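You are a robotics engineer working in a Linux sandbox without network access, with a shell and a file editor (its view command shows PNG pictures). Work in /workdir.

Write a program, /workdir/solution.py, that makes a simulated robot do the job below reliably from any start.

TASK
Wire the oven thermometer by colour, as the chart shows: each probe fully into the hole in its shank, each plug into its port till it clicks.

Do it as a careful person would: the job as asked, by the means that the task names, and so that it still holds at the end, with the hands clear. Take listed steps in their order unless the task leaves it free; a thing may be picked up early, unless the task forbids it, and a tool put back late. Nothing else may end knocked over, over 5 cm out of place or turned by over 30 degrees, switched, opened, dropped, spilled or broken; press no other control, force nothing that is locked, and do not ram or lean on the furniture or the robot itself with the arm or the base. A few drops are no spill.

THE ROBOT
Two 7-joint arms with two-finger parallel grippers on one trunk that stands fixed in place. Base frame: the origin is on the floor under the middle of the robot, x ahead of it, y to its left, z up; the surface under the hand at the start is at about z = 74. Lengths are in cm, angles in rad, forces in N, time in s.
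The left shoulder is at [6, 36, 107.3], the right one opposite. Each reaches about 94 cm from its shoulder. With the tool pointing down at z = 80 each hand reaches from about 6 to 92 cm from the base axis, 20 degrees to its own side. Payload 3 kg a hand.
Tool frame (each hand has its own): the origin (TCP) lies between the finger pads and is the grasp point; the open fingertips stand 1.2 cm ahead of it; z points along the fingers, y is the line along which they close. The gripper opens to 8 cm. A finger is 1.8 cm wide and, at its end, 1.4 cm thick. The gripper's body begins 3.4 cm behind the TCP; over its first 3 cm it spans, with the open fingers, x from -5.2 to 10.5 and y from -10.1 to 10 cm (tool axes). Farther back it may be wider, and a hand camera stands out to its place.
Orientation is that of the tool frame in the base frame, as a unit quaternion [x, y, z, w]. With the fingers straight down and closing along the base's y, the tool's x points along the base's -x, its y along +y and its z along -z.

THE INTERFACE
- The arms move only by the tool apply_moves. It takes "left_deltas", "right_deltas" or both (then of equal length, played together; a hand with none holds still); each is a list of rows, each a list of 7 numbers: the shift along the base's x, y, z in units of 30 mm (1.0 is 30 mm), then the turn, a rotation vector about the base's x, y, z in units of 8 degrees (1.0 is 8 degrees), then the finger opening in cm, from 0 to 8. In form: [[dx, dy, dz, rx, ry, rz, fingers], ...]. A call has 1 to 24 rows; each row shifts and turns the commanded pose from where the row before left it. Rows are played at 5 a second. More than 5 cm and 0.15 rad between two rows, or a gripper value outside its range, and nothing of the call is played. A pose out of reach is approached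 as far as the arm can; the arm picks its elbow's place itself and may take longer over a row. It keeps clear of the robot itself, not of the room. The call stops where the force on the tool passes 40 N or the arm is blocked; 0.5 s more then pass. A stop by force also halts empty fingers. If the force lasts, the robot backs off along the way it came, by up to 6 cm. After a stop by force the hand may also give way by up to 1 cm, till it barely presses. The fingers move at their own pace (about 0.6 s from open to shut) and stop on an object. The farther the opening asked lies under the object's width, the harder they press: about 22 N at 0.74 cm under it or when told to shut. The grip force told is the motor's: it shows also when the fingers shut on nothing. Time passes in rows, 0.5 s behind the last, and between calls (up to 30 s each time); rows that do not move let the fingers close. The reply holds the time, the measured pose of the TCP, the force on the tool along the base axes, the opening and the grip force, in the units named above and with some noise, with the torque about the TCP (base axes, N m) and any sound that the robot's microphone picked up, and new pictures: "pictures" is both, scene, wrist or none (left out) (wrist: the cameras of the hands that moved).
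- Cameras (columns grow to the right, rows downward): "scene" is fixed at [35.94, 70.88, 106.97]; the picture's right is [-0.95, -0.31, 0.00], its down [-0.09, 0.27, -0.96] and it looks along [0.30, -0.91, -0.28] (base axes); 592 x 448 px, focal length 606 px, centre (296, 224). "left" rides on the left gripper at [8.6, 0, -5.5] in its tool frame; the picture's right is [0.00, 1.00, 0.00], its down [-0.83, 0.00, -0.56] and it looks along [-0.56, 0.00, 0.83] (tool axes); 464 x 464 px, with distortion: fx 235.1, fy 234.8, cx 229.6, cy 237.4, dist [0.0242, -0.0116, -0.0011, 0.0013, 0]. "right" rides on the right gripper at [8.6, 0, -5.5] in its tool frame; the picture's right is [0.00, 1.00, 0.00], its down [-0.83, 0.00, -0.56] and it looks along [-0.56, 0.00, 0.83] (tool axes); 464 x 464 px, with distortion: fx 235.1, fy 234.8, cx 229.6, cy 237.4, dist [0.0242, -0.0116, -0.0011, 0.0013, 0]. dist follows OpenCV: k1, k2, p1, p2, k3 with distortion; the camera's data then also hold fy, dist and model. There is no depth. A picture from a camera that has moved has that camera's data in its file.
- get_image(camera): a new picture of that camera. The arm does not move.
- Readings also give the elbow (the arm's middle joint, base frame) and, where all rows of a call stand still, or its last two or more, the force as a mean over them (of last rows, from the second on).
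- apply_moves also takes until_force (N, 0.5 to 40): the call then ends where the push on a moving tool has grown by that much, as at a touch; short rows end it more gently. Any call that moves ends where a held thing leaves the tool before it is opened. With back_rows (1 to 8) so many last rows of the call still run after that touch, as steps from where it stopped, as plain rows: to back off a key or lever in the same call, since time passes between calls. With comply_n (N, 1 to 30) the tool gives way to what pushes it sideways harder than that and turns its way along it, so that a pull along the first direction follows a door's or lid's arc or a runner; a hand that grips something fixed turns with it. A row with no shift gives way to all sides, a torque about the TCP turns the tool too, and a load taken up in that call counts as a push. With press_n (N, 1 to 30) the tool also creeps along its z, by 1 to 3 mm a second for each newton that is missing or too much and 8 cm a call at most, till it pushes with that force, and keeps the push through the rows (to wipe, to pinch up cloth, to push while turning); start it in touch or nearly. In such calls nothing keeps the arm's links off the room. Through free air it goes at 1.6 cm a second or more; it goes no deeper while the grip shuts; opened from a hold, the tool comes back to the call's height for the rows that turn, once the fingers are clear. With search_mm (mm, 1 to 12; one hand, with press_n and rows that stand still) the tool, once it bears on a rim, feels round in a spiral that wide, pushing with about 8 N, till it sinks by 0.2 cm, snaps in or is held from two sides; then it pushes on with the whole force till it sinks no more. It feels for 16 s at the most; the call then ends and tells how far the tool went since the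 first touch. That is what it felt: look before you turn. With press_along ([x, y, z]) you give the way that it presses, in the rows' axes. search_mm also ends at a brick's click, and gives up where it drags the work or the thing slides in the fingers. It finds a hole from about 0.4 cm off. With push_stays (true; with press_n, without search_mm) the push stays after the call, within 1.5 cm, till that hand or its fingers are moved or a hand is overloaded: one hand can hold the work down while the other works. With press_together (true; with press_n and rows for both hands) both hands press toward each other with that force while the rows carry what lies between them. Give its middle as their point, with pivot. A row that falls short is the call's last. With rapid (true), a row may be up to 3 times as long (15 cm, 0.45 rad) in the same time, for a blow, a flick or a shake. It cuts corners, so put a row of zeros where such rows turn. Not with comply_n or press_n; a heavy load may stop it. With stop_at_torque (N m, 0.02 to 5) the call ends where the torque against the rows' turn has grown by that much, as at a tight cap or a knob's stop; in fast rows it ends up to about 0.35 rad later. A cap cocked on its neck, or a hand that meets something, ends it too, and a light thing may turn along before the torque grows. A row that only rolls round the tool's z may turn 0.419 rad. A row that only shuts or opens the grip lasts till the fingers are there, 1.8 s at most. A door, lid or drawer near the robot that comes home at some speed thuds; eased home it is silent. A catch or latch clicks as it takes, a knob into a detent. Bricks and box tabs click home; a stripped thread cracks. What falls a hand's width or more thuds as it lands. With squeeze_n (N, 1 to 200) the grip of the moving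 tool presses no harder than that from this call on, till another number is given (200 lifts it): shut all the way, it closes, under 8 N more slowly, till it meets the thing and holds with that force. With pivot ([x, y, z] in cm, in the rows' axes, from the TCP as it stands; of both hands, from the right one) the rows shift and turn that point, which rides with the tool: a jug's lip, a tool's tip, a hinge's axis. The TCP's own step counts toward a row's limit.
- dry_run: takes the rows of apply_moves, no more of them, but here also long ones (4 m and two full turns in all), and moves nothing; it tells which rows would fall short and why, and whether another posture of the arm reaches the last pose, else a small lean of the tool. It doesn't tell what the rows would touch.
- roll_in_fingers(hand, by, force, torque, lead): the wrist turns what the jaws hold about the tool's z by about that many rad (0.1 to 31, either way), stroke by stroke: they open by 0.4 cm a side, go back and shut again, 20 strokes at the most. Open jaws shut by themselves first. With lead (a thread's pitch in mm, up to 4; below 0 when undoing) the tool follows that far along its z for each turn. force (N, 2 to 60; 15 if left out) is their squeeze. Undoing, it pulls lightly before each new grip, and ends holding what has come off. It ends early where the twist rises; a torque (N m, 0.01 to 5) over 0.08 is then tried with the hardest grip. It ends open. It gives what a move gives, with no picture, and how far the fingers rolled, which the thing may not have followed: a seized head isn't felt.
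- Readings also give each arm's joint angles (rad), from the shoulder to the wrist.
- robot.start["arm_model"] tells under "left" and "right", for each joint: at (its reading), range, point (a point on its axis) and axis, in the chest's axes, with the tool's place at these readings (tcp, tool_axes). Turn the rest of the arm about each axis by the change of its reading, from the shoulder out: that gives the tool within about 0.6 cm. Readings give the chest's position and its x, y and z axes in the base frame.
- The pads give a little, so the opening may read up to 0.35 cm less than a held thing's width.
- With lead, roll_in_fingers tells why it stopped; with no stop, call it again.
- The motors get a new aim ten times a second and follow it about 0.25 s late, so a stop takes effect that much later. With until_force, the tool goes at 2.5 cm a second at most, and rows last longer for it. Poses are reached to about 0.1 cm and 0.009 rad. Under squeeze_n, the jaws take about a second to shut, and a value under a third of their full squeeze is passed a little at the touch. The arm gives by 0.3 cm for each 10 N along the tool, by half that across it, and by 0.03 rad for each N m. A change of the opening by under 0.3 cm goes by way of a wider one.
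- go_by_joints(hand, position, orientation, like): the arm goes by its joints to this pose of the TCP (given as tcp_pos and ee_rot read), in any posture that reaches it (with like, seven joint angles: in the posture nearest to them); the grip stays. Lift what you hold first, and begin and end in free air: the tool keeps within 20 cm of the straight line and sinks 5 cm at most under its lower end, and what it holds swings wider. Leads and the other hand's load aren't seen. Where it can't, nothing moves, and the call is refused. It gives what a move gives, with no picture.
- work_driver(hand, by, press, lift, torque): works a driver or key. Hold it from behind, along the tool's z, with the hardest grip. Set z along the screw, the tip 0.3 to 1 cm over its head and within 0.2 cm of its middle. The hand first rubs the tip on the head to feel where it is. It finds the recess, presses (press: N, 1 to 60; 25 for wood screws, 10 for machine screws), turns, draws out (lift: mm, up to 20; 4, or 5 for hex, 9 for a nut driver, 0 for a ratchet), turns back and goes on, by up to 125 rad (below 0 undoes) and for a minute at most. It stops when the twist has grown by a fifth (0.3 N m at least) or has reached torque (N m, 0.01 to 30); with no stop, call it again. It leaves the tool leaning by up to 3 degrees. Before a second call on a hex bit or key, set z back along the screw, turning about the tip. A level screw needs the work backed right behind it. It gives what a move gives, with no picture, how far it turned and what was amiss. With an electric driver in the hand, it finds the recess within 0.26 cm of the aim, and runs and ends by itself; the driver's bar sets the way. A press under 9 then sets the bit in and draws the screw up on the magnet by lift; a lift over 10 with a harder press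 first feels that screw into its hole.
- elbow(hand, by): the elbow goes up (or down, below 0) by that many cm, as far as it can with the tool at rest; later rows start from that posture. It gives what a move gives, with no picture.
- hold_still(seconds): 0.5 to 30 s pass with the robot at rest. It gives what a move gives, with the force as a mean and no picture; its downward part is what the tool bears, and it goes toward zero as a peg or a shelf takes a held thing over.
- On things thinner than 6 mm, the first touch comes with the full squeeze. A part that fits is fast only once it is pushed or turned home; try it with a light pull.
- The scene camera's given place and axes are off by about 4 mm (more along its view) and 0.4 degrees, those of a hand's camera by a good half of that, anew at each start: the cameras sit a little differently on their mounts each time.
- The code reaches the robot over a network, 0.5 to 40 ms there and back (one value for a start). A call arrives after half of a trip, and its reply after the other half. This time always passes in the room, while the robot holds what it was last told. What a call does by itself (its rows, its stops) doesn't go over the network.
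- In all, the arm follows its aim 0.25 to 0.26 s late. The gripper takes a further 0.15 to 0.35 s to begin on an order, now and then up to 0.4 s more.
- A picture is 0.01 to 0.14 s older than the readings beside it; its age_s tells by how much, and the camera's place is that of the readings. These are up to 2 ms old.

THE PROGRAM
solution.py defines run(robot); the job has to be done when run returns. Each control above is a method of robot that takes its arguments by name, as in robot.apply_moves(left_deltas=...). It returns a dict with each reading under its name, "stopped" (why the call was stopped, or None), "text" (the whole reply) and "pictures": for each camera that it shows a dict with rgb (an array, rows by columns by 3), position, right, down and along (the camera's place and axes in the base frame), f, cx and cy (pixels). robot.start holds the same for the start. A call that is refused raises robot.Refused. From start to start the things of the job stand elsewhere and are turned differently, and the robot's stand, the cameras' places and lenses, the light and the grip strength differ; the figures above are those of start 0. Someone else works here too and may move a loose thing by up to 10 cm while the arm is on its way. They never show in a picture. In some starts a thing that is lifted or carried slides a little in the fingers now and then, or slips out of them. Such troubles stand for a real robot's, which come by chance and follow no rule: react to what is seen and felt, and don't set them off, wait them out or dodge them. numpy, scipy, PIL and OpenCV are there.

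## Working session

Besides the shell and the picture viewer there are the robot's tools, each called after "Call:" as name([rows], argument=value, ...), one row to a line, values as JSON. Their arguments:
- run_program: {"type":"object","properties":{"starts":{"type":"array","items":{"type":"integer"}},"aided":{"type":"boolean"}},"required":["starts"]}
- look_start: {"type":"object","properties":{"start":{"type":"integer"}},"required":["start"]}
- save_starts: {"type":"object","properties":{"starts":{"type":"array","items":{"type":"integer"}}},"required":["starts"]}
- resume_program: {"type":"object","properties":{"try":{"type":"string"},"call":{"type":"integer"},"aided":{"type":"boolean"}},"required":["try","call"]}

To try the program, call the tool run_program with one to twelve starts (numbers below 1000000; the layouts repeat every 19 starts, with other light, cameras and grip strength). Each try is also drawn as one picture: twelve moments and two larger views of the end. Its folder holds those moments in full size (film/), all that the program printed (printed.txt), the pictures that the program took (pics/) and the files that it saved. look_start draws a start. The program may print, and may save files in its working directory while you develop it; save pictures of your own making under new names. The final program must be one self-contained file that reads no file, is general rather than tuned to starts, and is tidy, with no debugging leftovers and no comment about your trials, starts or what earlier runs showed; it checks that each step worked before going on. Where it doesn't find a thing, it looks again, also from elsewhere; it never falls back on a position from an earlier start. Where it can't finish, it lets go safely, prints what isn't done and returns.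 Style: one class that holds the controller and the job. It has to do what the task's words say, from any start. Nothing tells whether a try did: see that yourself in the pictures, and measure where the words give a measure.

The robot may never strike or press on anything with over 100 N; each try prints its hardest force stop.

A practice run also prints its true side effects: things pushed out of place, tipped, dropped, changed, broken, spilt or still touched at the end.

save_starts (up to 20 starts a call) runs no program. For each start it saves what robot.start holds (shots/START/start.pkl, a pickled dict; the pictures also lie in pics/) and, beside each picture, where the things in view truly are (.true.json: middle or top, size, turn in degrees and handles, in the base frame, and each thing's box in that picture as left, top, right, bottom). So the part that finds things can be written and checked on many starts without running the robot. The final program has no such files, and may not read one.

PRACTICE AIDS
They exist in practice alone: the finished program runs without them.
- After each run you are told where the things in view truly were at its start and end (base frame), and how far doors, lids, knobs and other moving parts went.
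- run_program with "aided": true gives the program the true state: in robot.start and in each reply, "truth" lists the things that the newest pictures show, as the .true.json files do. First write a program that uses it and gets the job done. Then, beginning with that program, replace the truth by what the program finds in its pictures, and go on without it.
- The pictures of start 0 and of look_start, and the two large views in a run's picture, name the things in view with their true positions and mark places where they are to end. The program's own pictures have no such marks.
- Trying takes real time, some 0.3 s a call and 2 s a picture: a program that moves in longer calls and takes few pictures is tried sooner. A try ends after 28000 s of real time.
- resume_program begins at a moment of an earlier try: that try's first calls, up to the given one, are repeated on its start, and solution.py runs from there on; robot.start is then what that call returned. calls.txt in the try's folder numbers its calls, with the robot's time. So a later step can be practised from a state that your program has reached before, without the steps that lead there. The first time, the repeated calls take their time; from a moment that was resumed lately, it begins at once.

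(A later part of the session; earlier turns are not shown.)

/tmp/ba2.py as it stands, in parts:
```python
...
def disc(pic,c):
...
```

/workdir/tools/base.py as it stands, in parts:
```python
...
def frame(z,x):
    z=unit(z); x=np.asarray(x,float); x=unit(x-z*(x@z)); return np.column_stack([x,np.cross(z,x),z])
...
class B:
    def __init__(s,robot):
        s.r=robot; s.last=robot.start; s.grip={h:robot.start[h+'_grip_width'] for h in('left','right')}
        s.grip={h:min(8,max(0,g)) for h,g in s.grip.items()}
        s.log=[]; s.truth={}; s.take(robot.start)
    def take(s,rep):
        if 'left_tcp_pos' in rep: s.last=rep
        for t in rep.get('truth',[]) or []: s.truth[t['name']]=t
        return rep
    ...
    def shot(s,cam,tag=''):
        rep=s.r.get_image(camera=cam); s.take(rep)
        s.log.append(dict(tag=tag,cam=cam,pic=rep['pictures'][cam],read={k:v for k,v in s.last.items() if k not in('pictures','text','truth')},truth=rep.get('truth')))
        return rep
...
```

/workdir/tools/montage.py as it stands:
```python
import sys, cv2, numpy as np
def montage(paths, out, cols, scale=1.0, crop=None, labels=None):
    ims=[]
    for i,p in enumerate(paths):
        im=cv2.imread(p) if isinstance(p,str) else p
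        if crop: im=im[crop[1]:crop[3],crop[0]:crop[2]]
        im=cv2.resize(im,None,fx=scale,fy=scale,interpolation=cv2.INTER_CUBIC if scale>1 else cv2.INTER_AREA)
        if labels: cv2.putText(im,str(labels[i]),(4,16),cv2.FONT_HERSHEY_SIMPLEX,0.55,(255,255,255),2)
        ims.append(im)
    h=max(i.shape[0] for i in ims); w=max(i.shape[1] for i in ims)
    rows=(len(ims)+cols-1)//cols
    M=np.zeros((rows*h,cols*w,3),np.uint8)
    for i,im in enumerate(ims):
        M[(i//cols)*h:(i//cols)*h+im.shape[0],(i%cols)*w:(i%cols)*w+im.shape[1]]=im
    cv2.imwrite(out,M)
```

View /workdir/view/m1.png

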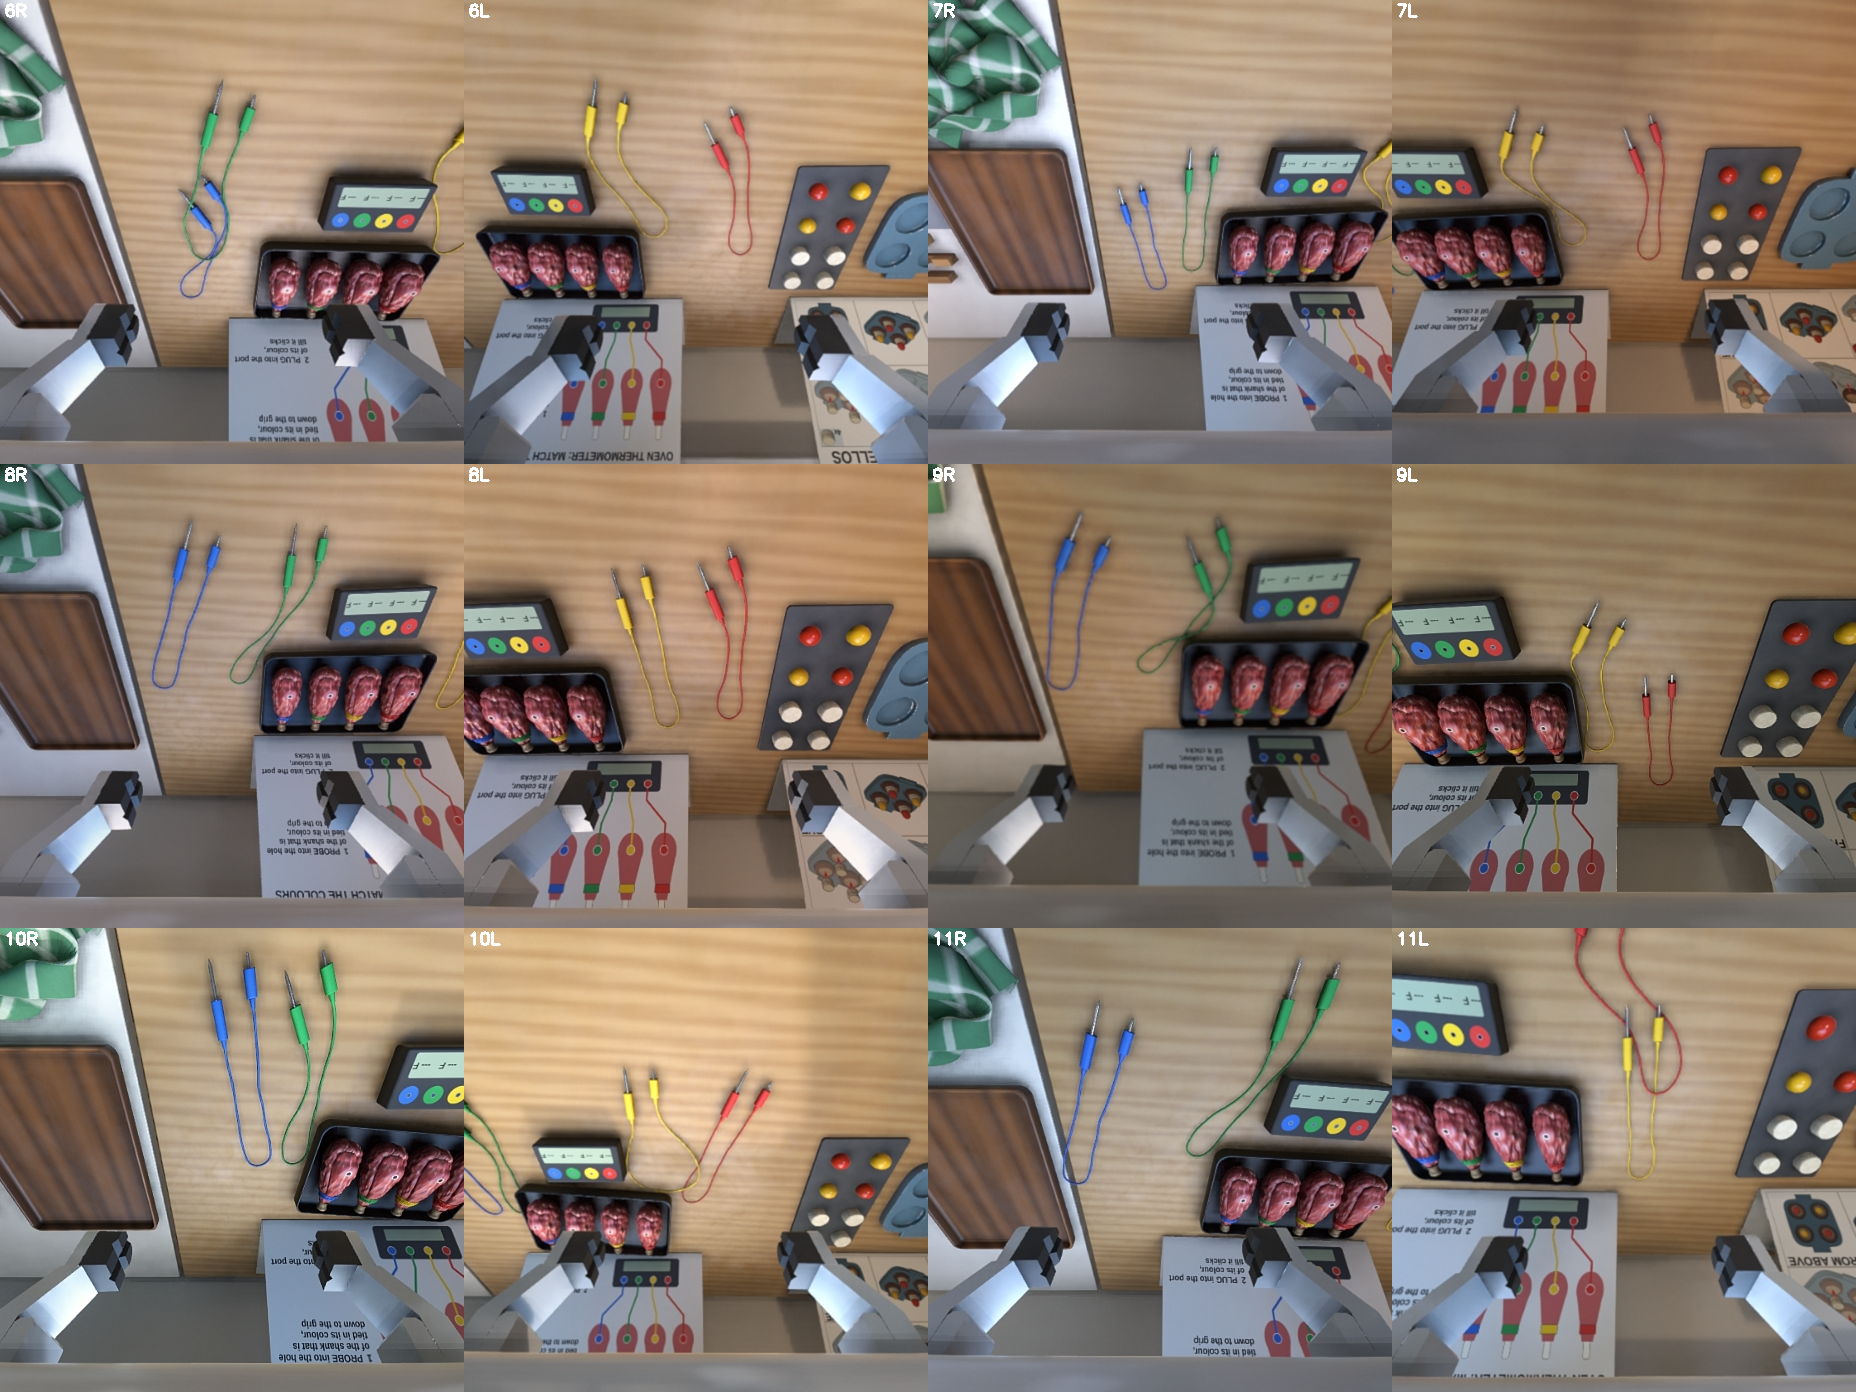

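```bash
mkdir -p /workdir/src && cd /workdir && cat > src/a_head.py <<'EOF'
"""Wires an oven thermometer by colour: the four probes into their shanks, then the four plugs into their ports.

Probes and plugs ("pegs") lie flat. A hand takes one leaning back by 45 degrees and sets it in leaning forward by
45 degrees. A peg that cannot be taken so where it lies is first pinched from above and laid down in a free place.
Lengths are in cm, angles in degrees, forces in N.
"""
import itertools
from types import SimpleNamespace

import cv2
import numpy as np
from scipy.optimize import least_squares
from scipy.spatial.transform import Rotation

HANDS = ("left", "right")
SIDE = {"left": 1, "right": -1}
COLOURS = ("red", "yellow", "green", "blue")
KINDS = ("probe", "plug")
UP = np.array([0.0, 0.0, 1.0])

# A peg is placed by its shoulder (where the metal meets the grip) and by the way that its tip points.
METAL = {"probe": 3.6, "plug": 1.4}
GRIP = {"probe": 4.0, "plug": 2.6}
RELIEF = 1.0
RADIUS = 0.62

PORT_HEIGHT, PORT_PITCH, PORT_RADIUS = 3.2, 3.1, 1.17
HOLE_HEIGHT, HOLE_PITCH, HOLE_RADIUS, RING_RADIUS = 5.9, 6.8, 0.28, 0.43
TIE_HEIGHT, TIE_DISTANCE = 4.3, 6.9

# The hand camera's place and its axes (right, down, along) in the tool frame.
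CAMERA_PLACE = np.array([8.6, 0.0, -5.5])
CAMERA_AXES = np.array([[0.0, -0.8274, -0.5616], [1.0, 0.0, 0.0], [0.0, -0.5616, 0.8274]])


# ---------------------------------------------------------------------------------------------------- geometry

def unit(v):
    v = np.asarray(v, float)
    return v / np.maximum(np.linalg.norm(v, axis=-1, keepdims=True), 1e-9)


def distance(a, b):
    return float(np.linalg.norm(np.asarray(a, float) - b))


def heading(yaw):
    yaw = np.radians(yaw)
    return np.stack([np.cos(yaw), np.sin(yaw), np.zeros_like(yaw)], -1)


def yaw_of(v):
    return float(np.degrees(np.arctan2(v[1], v[0])))


def wrapped(angle):
    return (angle + 180) % 360 - 180


def tool_axes(yaw, tilt):
    """The tool's axes when the fingers lean by `tilt` from straight down toward the heading `yaw`."""
    ahead, sin, cos = heading(yaw), np.sin(np.radians(tilt)), np.cos(np.radians(tilt))
    x, z = -ahead * cos - UP * sin, ahead * sin - UP * cos
    return np.column_stack([x, np.cross(z, x), z])


def level_grid(middle, reach, step):
    """Points of the level square around `middle`; rows run along y and columns along x."""
    count = int(round(reach / step))
    x, y = np.meshgrid(np.arange(-count, count + 1) * step, np.arange(-count, count + 1) * step)
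    return np.asarray(middle, float) + np.stack([x, y, np.zeros_like(x)], -1)

EOF
cat > src/b_vision.py <<'EOF'

# ------------------------------------------------------------------------------------------------------ pictures

def make_view(picture, tcp, axes, opening, mount):
    """A hand camera's picture with its geometry, how strongly each pixel shows each colour, and what the hand hides."""
    rgb = np.ascontiguousarray(picture["rgb"], np.float32)
    red, green, blue = np.moveaxis(np.log(cv2.GaussianBlur(rgb, (0, 0), 0.6) + 8), -1, 0)
    a, b = red - green, green - blue
    tints = {"red": (a - 0.7 * np.abs(b) - 0.15) / 0.85, "yellow": np.minimum(b - 1.5 * a, a + b - 0.3) / 0.7,
             "green": np.minimum(-a, b - 0.5 * a) / 0.8, "blue": np.minimum(-a, -b) / 0.65}
    given = Rotation.from_matrix(np.column_stack([picture[name] for name in ("right", "down", "along")]))
    view = SimpleNamespace(
        rgb=rgb, warmth=a + b, tint={colour: np.clip(tints[colour], 0, 1) for colour in COLOURS},
        tcp=tcp, tool=axes, given=given.as_matrix(), dist=np.asarray(picture.get("dist", np.zeros(5)), float),
        focal=np.array([picture["f"], picture.get("fy", picture["f"])]), centre=np.array([picture["cx"], picture["cy"]]))
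    set_mount(view, mount)
    view.seen = np.ones(rgb.shape[:2], np.float32)
    parts = [[(x, y, -3.4) for x in (-1.9, 2.1) for y in np.linspace(-10, 10, 9)]]
    for side in (-1, 1):
        parts.append([(x * wide, side * (opening / 2 + y), z) for x in (-1, 1)
                      for wide, y, z in ((1.0, -0.05, 1.3), (1.0, 1.55, 1.3), (1.3, 0.2, -3.4), (1.4, 2.9, -3.4))])
    for part in parts:
        hull = cv2.convexHull(np.round(project(view, tcp + np.array(part) @ axes.T)).astype(np.int32))
        cv2.fillConvexPoly(view.seen, hull, 0)
    return view


def set_mount(view, mount):
    """Places the camera by its mount's error: a shift and a twist in the camera's own axes."""
    view.eye = view.tcp + view.given @ (CAMERA_PLACE @ CAMERA_AXES + mount[:3])
    view.axes = view.given @ Rotation.from_rotvec(mount[3:]).as_matrix()


def project(view, points):
    local = (points - view.eye) @ view.axes
    depth = np.maximum(local[..., 2], 0.05)
    x, y = np.clip(local[..., 0] / depth, -1.6, 1.6), np.clip(local[..., 1] / depth, -1.6, 1.6)
    k1, k2, p1, p2, k3 = view.dist
    r2 = x * x + y * y
    gain = 1 + r2 * (k1 + r2 * (k2 + r2 * k3))
    bent = [x * gain + 2 * p1 * x * y + p2 * (r2 + 2 * x * x), y * gain + p1 * (r2 + 2 * y * y) + 2 * p2 * x * y]
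    return view.centre + view.focal * np.stack(bent, -1)


def sample(view, image, points):
    """What `image`, a layer of the view, shows at these points; zero outside the picture."""
    pixels = project(view, points).astype(np.float32)
    rows = pixels.reshape(-1, pixels.shape[-2] if pixels.ndim > 1 else 1, 2)
    values = cv2.remap(image, rows, None, cv2.INTER_LINEAR, borderMode=cv2.BORDER_CONSTANT)
    return values.reshape(pixels.shape[:-1] + image.shape[2:])


def ring_filter(inner, outer, step, size):
    count = int(np.ceil(size / step))
    radius = np.hypot(*np.mgrid[-count:count + 1, -count:count + 1]) * step
    ring = ((radius >= inner) & (radius <= outer)).astype(np.float32)
    return ring / ring.sum()


def peaks(score, apart, least, most):
    """Rows and columns of the highest local maxima."""
    rows, columns = np.nonzero((score >= cv2.dilate(score, np.ones((2 * apart + 1,) * 2, np.uint8))) & (score > least))
    found = []
    for i in np.argsort(-score[rows, columns]):
        if all(max(abs(rows[i] - r), abs(columns[i] - c)) > apart for r, c in found):
            found.append((rows[i], columns[i]))
        if len(found) == most:
            break
    return found


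# ---------------------------------------------------------------------------------------------- ports and holes

def find_ports(view, table):
    """Searches the whole view for the row of four coloured discs; gives each colour's port, or None."""
    step = 0.2
    grid = level_grid([*view.eye[:2], table + PORT_HEIGHT], 42, step)
    seen = sample(view, view.seen, grid)
    kernel = ring_filter(0.7, 1.0, step, 1.7) - ring_filter(1.4, 1.7, step, 1.7)
    discs = [cv2.filter2D(sample(view, view.tint[colour], grid) * seen, -1, kernel) for colour in COLOURS]
    spots = [[(grid[cell], disc[cell]) for cell in peaks(disc, 5, 0.15, 6)] for disc in discs]
    best, ports = 0, None
    for row in itertools.product(*spots):
        places = np.array([place for place, _ in row])
        middle = places.mean(0)
        way = np.linalg.svd(places - middle)[2][0]
        ideal = middle + np.outer(np.argsort(np.argsort(places @ way)) - 1.5, way) * PORT_PITCH
        score = sum(value for _, value in row)
        if np.abs(ideal - places).max() < 0.55 and score > best:
            best, ports = score, dict(zip(COLOURS, ideal))
    return ports


def fit_disc(view, colour, middle):
    """The middle of a port's disc from its rim, and the share of the rim that was clear."""
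    outward = heading(np.arange(0, 360, 6.0))
    design = np.column_stack([outward[:, :2], np.ones(len(outward))])
    middle, radius, clear = middle.copy(), PORT_RADIUS, 0.0
    for half in (0.5, 0.36, 0.33):
        points = middle + outward[:, None] * (radius + np.linspace(-half, half, 33))[:, None]
        rgb, tint = sample(view, view.rgb, points), sample(view, view.tint[colour], points)
        inside, outside = rgb[:, :3].mean(1), rgb[:, -3:].mean(1)
        contrast = inside - outside
        share = np.einsum("ntc,nc->n", rgb - outside[:, None], contrast) / ((contrast ** 2).sum(1) + 1) / rgb.shape[1]
        rim = (2 * share - 1) * half
        usable = (tint[:, :3].mean(1) > 0.3) & (contrast.max(1) > 25) & (sample(view, view.seen, points).min(1) > 0.5)
        if usable.sum() < 15:
            return middle, 0.0
        weight = usable.astype(float)
        for _ in range(6):
            shift = np.linalg.lstsq(design * weight[:, None], rim * weight, rcond=None)[0]
            error = rim - design @ shift
            weight = usable / (1 + (error / 0.05) ** 2)
        middle[:2] += shift[:2]
        radius = np.clip(radius + shift[2], PORT_RADIUS - 0.15, PORT_RADIUS + 0.15)
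        clear = float(np.mean(usable & (np.abs(error) < 0.06)))
    return middle, clear


def hole_scores(view, middle, reach, step):
    """How well each point of a level square looks like a dark hole in a pale ring."""
    count = int(round(0.62 / step))
    radius = np.hypot(*np.mgrid[-count:count + 1, -count:count + 1]) * step
    pattern = np.select([radius < HOLE_RADIUS, radius < RING_RADIUS], [0, 1], 0.3).astype(np.float32)
    pattern = cv2.GaussianBlur(pattern, (0, 0), 0.065 / step)
    grid = level_grid(middle, reach + count * step, step)
    green = np.ascontiguousarray(sample(view, view.rgb, grid)[..., 1])
    grid = grid[count:-count, count:-count]
    return grid, cv2.matchTemplate(green, pattern, cv2.TM_CCOEFF_NORMED) * (sample(view, view.seen, grid) > 0.5)


def fit_hole(view, guess, reach):
    """The middle of the hole nearest to the guess, and how well it matches."""
    step = 0.04
    grid, score = hole_scores(view, guess, reach, step)
    row, column = np.array(np.unravel_index(score[1:-1, 1:-1].argmax(), score[1:-1, 1:-1].shape)) + 1
    shift = [np.clip(0.5 * (low - high) / min(low - 2 * top + high, -1e-6), -1, 1) for low, top, high
             in (score[row, column - 1:column + 2], score[row - 1:row + 2, column])]
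    return grid[row, column] + step * np.array([*shift, 0]), float(score[row, column])


def find_holes(view, table, ports):
    """Finds the row of four holes beside the thermometer; gives each colour's hole, by its shank's tie, or None."""
    near = np.mean(list(ports.values()), 0)
    step = 0.08
    grid, score = hole_scores(view, [*near[:2], table + HOLE_HEIGHT], 28, step)
    meat = cv2.filter2D(sample(view, view.tint["red"], grid), -1, ring_filter(0.6, 1.3, step, 1.3))
    score = score * np.clip(meat / 0.12, 0, 1) * (np.linalg.norm(grid - near, axis=-1) > 7)
    spots = [(grid[cell], score[cell]) for cell in peaks(score.astype(np.float32), 6, 0.3, 14)]
    best, holes = 0, None
    for row in itertools.combinations(spots, 4):
        places = np.array([place for place, _ in row])
        middle = places.mean(0)
        way = np.linalg.svd(places - middle)[2][0]
        ideal = middle + np.outer(np.argsort(np.argsort(places @ way)) - 1.5, way) * HOLE_PITCH
        total = sum(value for _, value in row) - 0.3 * np.abs(ideal - places).max()
        if np.abs(ideal - places).max() < 1.0 and total > best:
            best, holes, across = total, places, way
    if holes is None:
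        return None
    options = []
    for back in (np.cross(UP, across), np.cross(across, UP)):
        ties = holes + back * TIE_DISTANCE + UP * (TIE_HEIGHT - HOLE_HEIGHT)
        band = (ties[:, None, None] + np.linspace(-1.5, 1.5, 16)[:, None, None] * back
                + np.linspace(-0.8, 0.8, 7)[:, None] * across)
        shown = {colour: sample(view, view.tint[colour], band).mean(2).max(1) for colour in COLOURS}
        for order in itertools.permutations(range(4)):
            values = [shown[colour][i] for colour, i in zip(COLOURS, order)]
            options.append((sum(values), min(values), order))
    _, weakest, order = max(options)
    return {colour: holes[i] for colour, i in zip(COLOURS, order)} if weakest > 0.2 else None


# ---------------------------------------------------------------------------------------------------------- pegs

def peg_rating(view, colour, kind, shoulders, ways, margin):
    """How well each pose's outline parts the colour from its surroundings: about 1 at the best, 0 for nothing."""
    length = GRIP[kind]
    shoulders, ways = shoulders[:, None], ways[:, None]
    ray = unit(shoulders - ways * length / 2 - view.eye)
    side = unit(np.cross(ways, ray))
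    deep = np.cross(side, ways)
    lengthwise = ways / np.maximum((deep * ray).sum(-1, keepdims=True), 0.4)
    spine = shoulders - ways * np.linspace(0.3, length - 0.3, 6)[:, None]
    edges = [(spine + side * RADIUS, side, 0.25), (spine - side * RADIUS, -side, 0.25)]
    for end, sign, offsets, weight in ((shoulders, 1, [-0.4, -0.25, 0.25, 0.4], 0.22),
                                       (shoulders - ways * length, -1, [-0.47, 0.47], 0.16)):
        offsets = np.array(offsets)[:, None]
        bulge = -sign * np.sign(((end - view.eye) * ways).sum(-1, keepdims=True)) * np.sqrt(RADIUS ** 2 - offsets ** 2)
        edges.append((end + side * offsets + deep * bulge, sign * lengthwise, weight))
    tint = view.tint[colour]
    rating = 0
    for points, outward, weight in edges:
        contrast = sample(view, tint, points - outward * margin) - sample(view, tint, points + outward * margin)
        rating = rating + weight * contrast.mean(1)
    beyond = np.array([0.5, 0.8, 1.1])[:, None]
    tail, tip = sample(view, tint, shoulders - ways * (length + beyond)), sample(view, tint, shoulders + ways * beyond)
    return rating + 0.12 * (tail - tip).mean(1)


def refine_peg(views, peg, freedoms, spread):
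    """Moves the peg by ever smaller random steps to where the views rate it best.

    Each freedom is a pair: a shift, and a turn (rotation vector) about the middle of the grip."""
    shifts, turns = (np.array(part, float) for part in zip(*freedoms))
    chance = np.random.default_rng(0)
    half = GRIP[peg.kind] / 2
    middle, way = peg.shoulder - peg.way * half, peg.way
    for size in spread * 0.72 ** np.arange(9):
        steps = chance.normal(size=(120, len(freedoms))) * size
        steps[0] = 0
        middles, ways = middle + steps @ shifts, Rotation.from_rotvec(steps @ turns).apply(way)
        rating = np.mean([peg_rating(view, peg.colour, peg.kind, middles + ways * half, ways,
                                     max(0.14, 0.6 * size, 0.0075 * distance(middle, view.eye))) for view in views], 0)
        top = np.argsort(-rating)[:6]
        middle, way = middles[top].mean(0), unit(ways[top].mean(0))
    return SimpleNamespace(colour=peg.colour, kind=peg.kind, shoulder=middle + way * half, way=way,
                           rating=float(rating[top].mean()))


def find_pegs(view, colour, height, middle, reach):
    """All that looks like a level probe or plug of this colour at this height, the best first."""
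    step = 0.15
    grid = level_grid([*middle[:2], height], reach, step)
    blobs = cv2.blur(sample(view, view.tint[colour], grid) * sample(view, view.seen, grid), (7, 7))
    yaws, slides = (part.ravel() for part in np.meshgrid(np.arange(0, 360, 10.0), np.arange(-1.8, 1.9, 0.3)))
    ways, still = heading(yaws), np.zeros(3)
    level = [((1, 0, 0), still), ((0, 1, 0), still), (still, UP * 0.5)]
    found = []
    for cell in peaks(blobs, 7, 0.3, 60):
        for kind in KINDS:
            shoulders = grid[cell] + ways * (GRIP[kind] / 2 + slides)[:, None]
            rating = peg_rating(view, colour, kind, shoulders, ways, 0.35)
            best = rating.argmax()
            if rating[best] > 0.3:
                found.append(SimpleNamespace(colour=colour, kind=kind, shoulder=shoulders[best], way=ways[best],
                                             rating=rating[best]))
    found = sorted(found, key=lambda peg: -peg.rating)[:12]
    pegs = []
    for peg in sorted((refine_peg([view], peg, level, 0.25) for peg in found), key=lambda peg: -peg.rating):
        if all(axis_distance(other, grip_middle(peg)) > 0.9 for other in pegs):
            pegs.append(peg)
    return pegs


def grip_middle(peg):
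    return peg.shoulder - peg.way * GRIP[peg.kind] / 2


def axis_distance(peg, points):
    """How far the points are from the peg's axis, taken from its tip to the end of its relief."""
    along = np.clip((points - peg.shoulder) @ peg.way, -GRIP[peg.kind] - RELIEF, METAL[peg.kind])
    return np.linalg.norm(points - peg.shoulder - along[..., None] * peg.way, axis=-1)

EOF
cat > tools/lib.py <<'EOF'
import sys,os,pickle,json,glob,time
import numpy as np, cv2
np.set_printoptions(precision=2,suppress=True,linewidth=200)
exec('\n'.join(open(f).read() for f in sorted(glob.glob('/workdir/src/[a-c]_*.py'))))
sys.path.insert(0,'/workdir/tools')
from montage import montage
def vw(pic,read,h,mount=np.zeros(6)):
    return make_view(pic,np.array(read[h+'_tcp_pos']),Rotation.from_quat(read[h+'_ee_rot']).as_matrix(),read[h+'_grip_width'],mount)
def start_views(n):
    S=pickle.load(open(f'/workdir/shots/{n}/start.pkl','rb')); T={}
    for f in glob.glob(f'/workdir/shots/{n}/pics/*.true.json'):
        for t in json.load(open(f))['things']: T[t['name']]=t
    return {h:vw(S['pictures'][h],S,h) for h in HANDS},T
def draw_peg(im,view,peg,col=(255,255,255),s=1):
    a,b,c=[tuple(np.round(project(view,peg.shoulder+peg.way*k)*s).astype(int)) for k in (METAL[peg.kind],0,-GRIP[peg.kind])]
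    cv2.line(im,a,b,(255,0,255),1); cv2.line(im,b,c,col,1); cv2.putText(im,f'{peg.kind[:2]}{peg.rating:.2f}',(c[0]+4,c[1]),0,.4,col,1)
def bgr(view): return np.ascontiguousarray(view.rgb[...,::-1].astype(np.uint8))
EOF
cat > /tmp/t1.py <<'EOF'
exec(open('/workdir/tools/lib.py').read())
for n in range(19):
    V,T=start_views(n); out=[]
    t=T['oven thermometer']; c=np.array(t['centre'])+1.7*heading(t['yaw']+90)
    for h,v in V.items():
        t0=time.process_time(); P=find_ports(v,74); t1=time.process_time()-t0
        if P is None: out.append(f'{h[0]} none'); continue
        F=[fit_disc(v,k,P[k]) for k in COLOURS]
        H=find_holes(v,74,P)
        out.append(f"{h[0]} {np.mean([f[0] for f in F],0)[:2]-c[:2]} {np.array([f[1] for f in F])} {'ord' if np.all(np.diff([P[k][1] for k in COLOURS])<0) else 'BAD'} holes {H and np.array([np.linalg.norm((H[k]-np.array(T[k+'-tied lamb shank']['centre'])+3.1*heading(T[k+'-tied lamb shank']['yaw']))[:2]) if k+'-tied lamb shank' in T else -1 for k in COLOURS])}")
    print(n,' | '.join(out))
print(t1)
EOF
python3 /tmp/t1.py
cat > /tmp/t2.py <<'EOF'
exec(open('/workdir/tools/lib.py').read())
for n in range(19):
    V,T=start_views(n); out=[]; fp=[]
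    for h,v in V.items():
        for k in COLOURS:
            t0=time.process_time(); F=find_pegs(v,k,74.62,[60,SIDE[h]*20],30); t1=time.process_time()-t0
            used=[]
            for kind in KINDS:
                t=T.get(k+' '+kind)
                if t is None: continue
                c=np.array(t['centre']); way=-heading(t['yaw']-90); sh=c+way*(0.7 if kind=='probe' else 1.1)
                if sample(v,v.seen,sh+np.outer([1,0,-GRIP[kind]-1],way)).min()<.5 or sh[1]*SIDE[h]<-10: 
                    used+=[id(p) for p in F if distance(p.shoulder,sh)<3]; continue
                m=[p for p in F if distance(p.shoulder,sh)<1.0 and p.kind==kind and p.way@way>.9]
                if m: used.append(id(m[0])); out.append(f"{k[0]}{kind[1]}{m[0].rating:.2f}/{distance(m[0].shoulder,sh):.1f}")
                else: out.append(f"{k[0]}{kind[1]}MISS")
            fp+=[f"{k[0]}{p.kind[1]}{p.rating:.2f}@{p.shoulder[0]:.0f},{p.shoulder[1]:.0f}" for p in F if id(p) not in used and p.rating>.45]
    print(n,' '.join(out),'FP',' '.join(fp))
print(t1)
EOF
python3 /tmp/t2.py
```

```text
0 l [-0.01 -0.17] [1. 1. 1. 1.] ord holes None | r [0.38 0.13] [1. 1. 1. 1.] ord holes [ 0.37 -1.   -1.    0.34]
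1 l [-0.27  0.03] [1.   0.78 1.   1.  ] ord holes None | r [-0.12  0.08] [1.  0.8 1.  1. ] ord holes [ 0.12  0.17 -1.    0.21]
0 rr0.88/0.1 rl0.89/0.1 yr0.89/0.2 yl0.88/0.2 gr0.88/0.5 gl0.87/0.5 br0.87/0.5 bl0.87/0.5 FP rl0.55@82,5 rl0.52@58,40 rl0.51@62,-2 rl0.47@65,46 yl0.62@66,39 yl0.61@59,46 yl0.54@62,-5 gl0.59@62,-9 rr0.62@80,5 rl0.54@60,1 yl0.75@53,6 yl0.52@80,-2 gl0.52@62,-7
1 rr0.87/0.3 rl0.91/0.3 yr0.79/0.3 yl0.81/0.3 gr0.98/0.3 brMISS bl0.82/0.4 FP rl0.55@86,17 rl0.54@63,50 rl0.48@66,12 rr0.47@84,2 yl0.63@66,9 yl0.61@71,50 gl0.59@65,4 bl0.48@67,2 gl0.57@66,8 gr0.46@50,-43 bl0.80@64,-24
2 rr0.95/0.3 rl0.93/0.3 yr0.65/0.2 yl0.82/0.2 br0.84/0.4 bl0.83/0.4 FP rl0.53@74,16 rl0.52@89,18 rl0.51@52,52 rl0.49@58,12 rr0.47@73,1 rr0.45@73,8 yl0.58@58,9 yl0.57@59,52 yl0.55@75,6 yl0.46@89,14 gl0.60@56,5 gl0.46@76,-2 bl0.47@58,2 yl0.69@74,12 gl0.50@74,5 gl0.49@55,8
3 rr0.70/0.3 rl0.75/0.2 yr0.90/0.4 gr0.80/0.2 gl0.83/0.2 br0.84/0.1 bl0.85/0.1 FP rl0.54@59,3 rl0.53@82,8 rl0.51@58,46 yl0.69@82,1 yl0.54@66,44 yl0.48@62,-0 gl0.69@68,-4 gl0.58@82,-10 rl0.58@81,10 rl0.55@60,8 rl0.52@70,2 rl0.46@69,-4 rl0.45@69,4 yl0.56@60,4 gl0.56@69,3 gl0.52@62,-1 gr0.47@69,-5
4 rr0.75/0.1 rl0.81/0.0 yr0.88/0.0 yl0.92/0.0 gr0.81/0.4 gl0.83/0.4 brMISS bl0.63/0.4 FP rl0.60@53,45 rl0.55@87,11 rl0.49@74,12 yl0.60@60,44 yl0.56@55,-2 yl0.52@87,7 yl0.49@75,2 gl0.59@56,-5 gl0.53@87,3 bl0.46@58,-8 rl0.54@57,5 rl0.50@65,10 yl0.61@59,0 gl0.55@59,-3 bl0.71@42,-32
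5 rr0.76/0.3 rl0.80/0.2 yr0.81/0.3 yl0.82/0.2 gr0.83/0.3 gl0.89/0.3 br0.86/0.3 bl0.90/0.4 FP rl0.64@52,46 rl0.57@89,13 rl0.45@76,13 yl0.66@61,45 yl0.53@58,1 yl0.48@89,9 gl0.55@58,-3 gl0.51@89,5 bl0.47@59,-6 yl0.66@75,6 yl0.56@58,3 gl0.55@58,-0 gl0.49@76,2
6 rr0.78/0.4 rl0.84/0.4 yr0.88/0.4 yl0.88/0.4 gr0.89/0.3 gl0.90/0.3 brMISS bl0.67/0.2 FP rl0.60@64,40 rl0.52@86,5 rl0.51@69,48 rl0.50@67,-1 yl0.63@64,47 yl0.61@69,42 yl0.51@67,-4 gl0.62@65,-9 rl0.61@65,3 rr0.56@89,9 yl0.56@65,-0 gl0.56@67,-5 bl0.69@64,-31
7 rr0.79/0.3 rl0.82/0.3 yr0.85/0.3 yl0.81/0.3 grMISS gl0.76/0.2 brMISS bl0.56/0.2 FP rl0.59@89,6 rl0.59@55,-8 rl0.54@52,36 rl0.54@74,2 rl0.50@59,42 yl0.60@53,42 yl0.56@59,34 yl0.53@89,2 gl0.49@89,-2 rr0.63@74,2 rl0.57@57,-5 yl0.62@54,-7 yl0.51@88,9 gl0.75@53,-30 gl0.57@54,-10 gl0.53@88,5 bl0.61@59,-42
8 rr0.84/0.2 rl0.92/0.3 yr0.89/0.1 yl0.91/0.2 gr0.88/0.1 gl0.92/0.1 brMISS bl0.76/0.3 FP rl0.58@52,46 rl0.58@88,18 rl0.56@56,6 rl0.52@74,11 rl0.48@72,-3 yl0.62@56,3 yl0.59@61,45 yl0.49@88,14 yl0.47@75,1 gl0.67@56,-0 gl0.50@88,10 gl0.48@75,-7 bl0.50@54,-5 rl0.60@56,9 yl0.55@56,5 gl0.55@56,2 bl0.79@44,-26
9 rrMISS rl0.77/0.0 yr0.90/0.1 yl0.91/0.2 gr0.82/0.2 gl0.88/0.1 brMISS bl0.57/0.2 FP rl0.74@63,22 rl0.62@89,8 rl0.55@53,40 rl0.52@75,7 rl0.50@54,-1 rl0.48@59,47 yl0.65@54,46 yl0.64@89,4 yl0.60@61,40 yl0.58@54,-4 yl0.50@76,-3 gl0.63@89,-0 gl0.61@55,-7 bl0.50@57,-9 rr0.59@75,11 rl0.57@54,3 yl0.58@54,0 yl0.54@87,9 yl0.50@74,-0 gl0.52@89,6 gl0.49@57,-4 bl0.68@47,-34
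10 rrMISS rl0.83/0.2 yr0.79/0.1 yl0.77/0.2 gr0.98/0.5 gl0.99/0.6 br0.90/0.5 bl0.93/0.5 FP rl0.77@47,36 rl0.52@62,16 rl0.50@83,21 yl0.49@62,12 gl0.60@61,7 gl0.49@81,10
11 yr0.87/0.4 yl0.92/0.5 gr0.97/0.4 gl0.98/0.4 br0.82/0.5 bl0.80/0.4 FP rl0.58@52,45 rl0.52@44,16 rl0.48@88,10 rl0.48@74,10 yl0.60@59,44 yl0.56@55,-2 yl0.55@74,-0 yl0.47@88,6 gl0.59@55,-5 gl0.51@88,2 gl0.49@74,-5 bl0.54@55,-9 rl0.58@54,6 rl0.53@74,10 yl0.62@53,3 yl0.59@76,6 gl0.57@55,-2
12 yr0.87/0.2 yl0.89/0.1 gr0.98/0.2 br0.80/0.2 bl0.87/0.2 FP rl0.57@60,50 rl0.53@62,8 rl0.49@79,17 yl0.59@64,51 yl0.52@80,7 yl0.51@62,5 gl0.64@60,1 gl0.48@80,-1 yl0.56@62,7 yl0.54@80,13 gl0.56@62,4
13 rrMISS rl0.76/0.2 yr0.85/0.1 yl0.83/0.2 gl0.86/0.2 grMISS gl0.83/0.2 brMISS bl0.73/0.2 FP rl0.74@69,29 rl0.60@62,46 rl0.54@87,9 rl0.53@67,6 yl0.62@69,46 yl0.61@67,2 gl0.63@67,-1 bl0.48@69,-3 rl0.46@75,1 yl0.71@66,8 yl0.49@87,9 gl0.80@63,-14 gl0.68@69,4 bl0.76@51,-28 bl0.48@69,0
14 rr0.97/0.2 rl0.97/0.2 yr0.94/0.2 yl0.95/0.1 br0.87/0.4 FP rl0.59@75,8 rl0.56@52,45 rl0.54@52,2 rl0.48@72,2 rl0.45@63,-8 yl0.59@74,-1 yl0.57@59,45 gl0.62@75,-8 rl0.63@55,7 rl0.49@63,1 rl0.48@63,10 rl0.46@64,-6 yl0.58@56,4 yl0.57@88,10 yl0.55@74,3 gl0.57@88,6 gl0.55@54,1 gl0.46@42,-49
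15 rr0.89/0.4 rl0.91/0.4 yr0.96/0.8 yl0.95/0.6 FP rl0.56@58,14 rl0.55@77,22 rl0.48@90,22 yl0.58@51,10 yl0.55@56,9 yl0.49@60,7 yl0.48@77,14 gl0.66@55,6 bl0.51@58,3 gl0.63@56,11 gl0.55@74,9
16 rrMISS rl0.72/0.3 yr0.89/0.4 yl0.90/0.5 gr0.92/0.2 gl0.91/0.2 brMISS bl0.71/0.2 FP rl0.71@69,28 rl0.58@62,4 rl0.58@81,10 rl0.54@57,46 rr0.48@79,-5 yl0.63@80,2 yl0.60@60,-0 yl0.60@64,46 gl0.70@62,-3 gl0.50@81,-8 bl0.48@62,-6 yl0.71@81,7 gl0.64@62,1 bl0.71@61,-32
17 rrMISS rl0.65/0.4 yr0.93/0.1 yl0.93/0.2 gr0.87/0.3 gl0.91/0.3 br0.91/0.4 bl0.92/0.3 FP rl0.65@71,31 rl0.54@60,50 rl0.54@59,10 rl0.51@81,15 yl0.67@59,7 yl0.56@66,49 yl0.47@81,7 gl0.66@61,4 bl0.52@61,1 gl0.58@61,7
18 rr0.76/0.4 rl0.82/0.3 gr0.83/0.1 gl0.85/0.1 brMISS bl0.64/0.1 FP rl0.60@59,-1 rl0.53@80,8 rr0.51@78,-6 rl0.50@59,47 rl0.46@77,3 yl0.58@64,46 yl0.55@80,-1 gl0.55@80,-8 rl0.62@60,5 yl0.62@61,0 gl0.57@60,-3 bl0.68@50,-31
0.06654224799999753Traceback (most recent call last):
  File "/tmp/t1.py", line 4, in <module>
    t=T['oven thermometer']; c=np.array(t['centre'])+1.7*heading(t['yaw']+90)
      ~^^^^^^^^^^^^^^^^^^^^
KeyError: 'oven thermometer'
```

```bash
cd /workdir && cat > /tmp/t3.py <<'EOF'
exec(open('/workdir/tools/lib.py').read())
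ims=[]
for n,h,k in((7,'right','blue'),(9,'right','blue'),(17,'left','red'),(13,'right','green'),(10,'left','red'),(4,'right','blue')):
    V,T=start_views(n); v=V[h]; c=np.array(T[k+' probe']['centre'])
    g=level_grid(c,7,.05); rgb=sample(v,v.rgb,g); ti=sample(v,v.tint[k],g)
    ims+=[np.ascontiguousarray(rgb[...,::-1].astype(np.uint8)),cv2.cvtColor((ti*255).astype(np.uint8),cv2.COLOR_GRAY2BGR)]
    way=-heading(T[k+' probe']['yaw']-90)
    print(n,k,sample(v,v.rgb,c+np.outer([0,-1,-2,-3],way)).astype(int).tolist(),sample(v,v.tint[k],c+np.outer([0,-1,-2,-3],way)),sample(v,v.rgb,c+np.array([[0,2,0]])))
montage(ims,'view/a.png',6)
EOF
python3 /tmp/t3.py
```

```text
7 blue [[68, 127, 252], [70, 129, 254], [78, 133, 253], [82, 129, 243]] [0.88 0.85 0.76 0.61] [[174.87 156.38 137.6 ]]
9 blue [[42, 89, 172], [43, 89, 174], [43, 88, 170], [46, 89, 170]] [0.95 0.95 0.94 0.86] [[131.82 102.7   74.76]]
17 red [[167, 69, 74], [185, 73, 78], [181, 72, 75], [175, 70, 72]] [0.72 0.8  0.8  0.81] [[161.66 138.45 121.53]]
13 green [[55, 146, 97], [57, 149, 99], [60, 147, 99], [66, 152, 104]] [1.   1.   0.98 0.92] [[166.44 143.76 128.29]]
10 red [[254, 91, 95], [254, 94, 98], [255, 99, 103], [254, 101, 104]] [0.94 0.91 0.86 0.84] [[215.47 181.44 148.57]]
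4 blue [[56, 110, 223], [55, 111, 225], [57, 112, 227], [59, 114, 227]] [0.92 0.96 0.92 0.92] [[148.75 130.19 108.19]]
```

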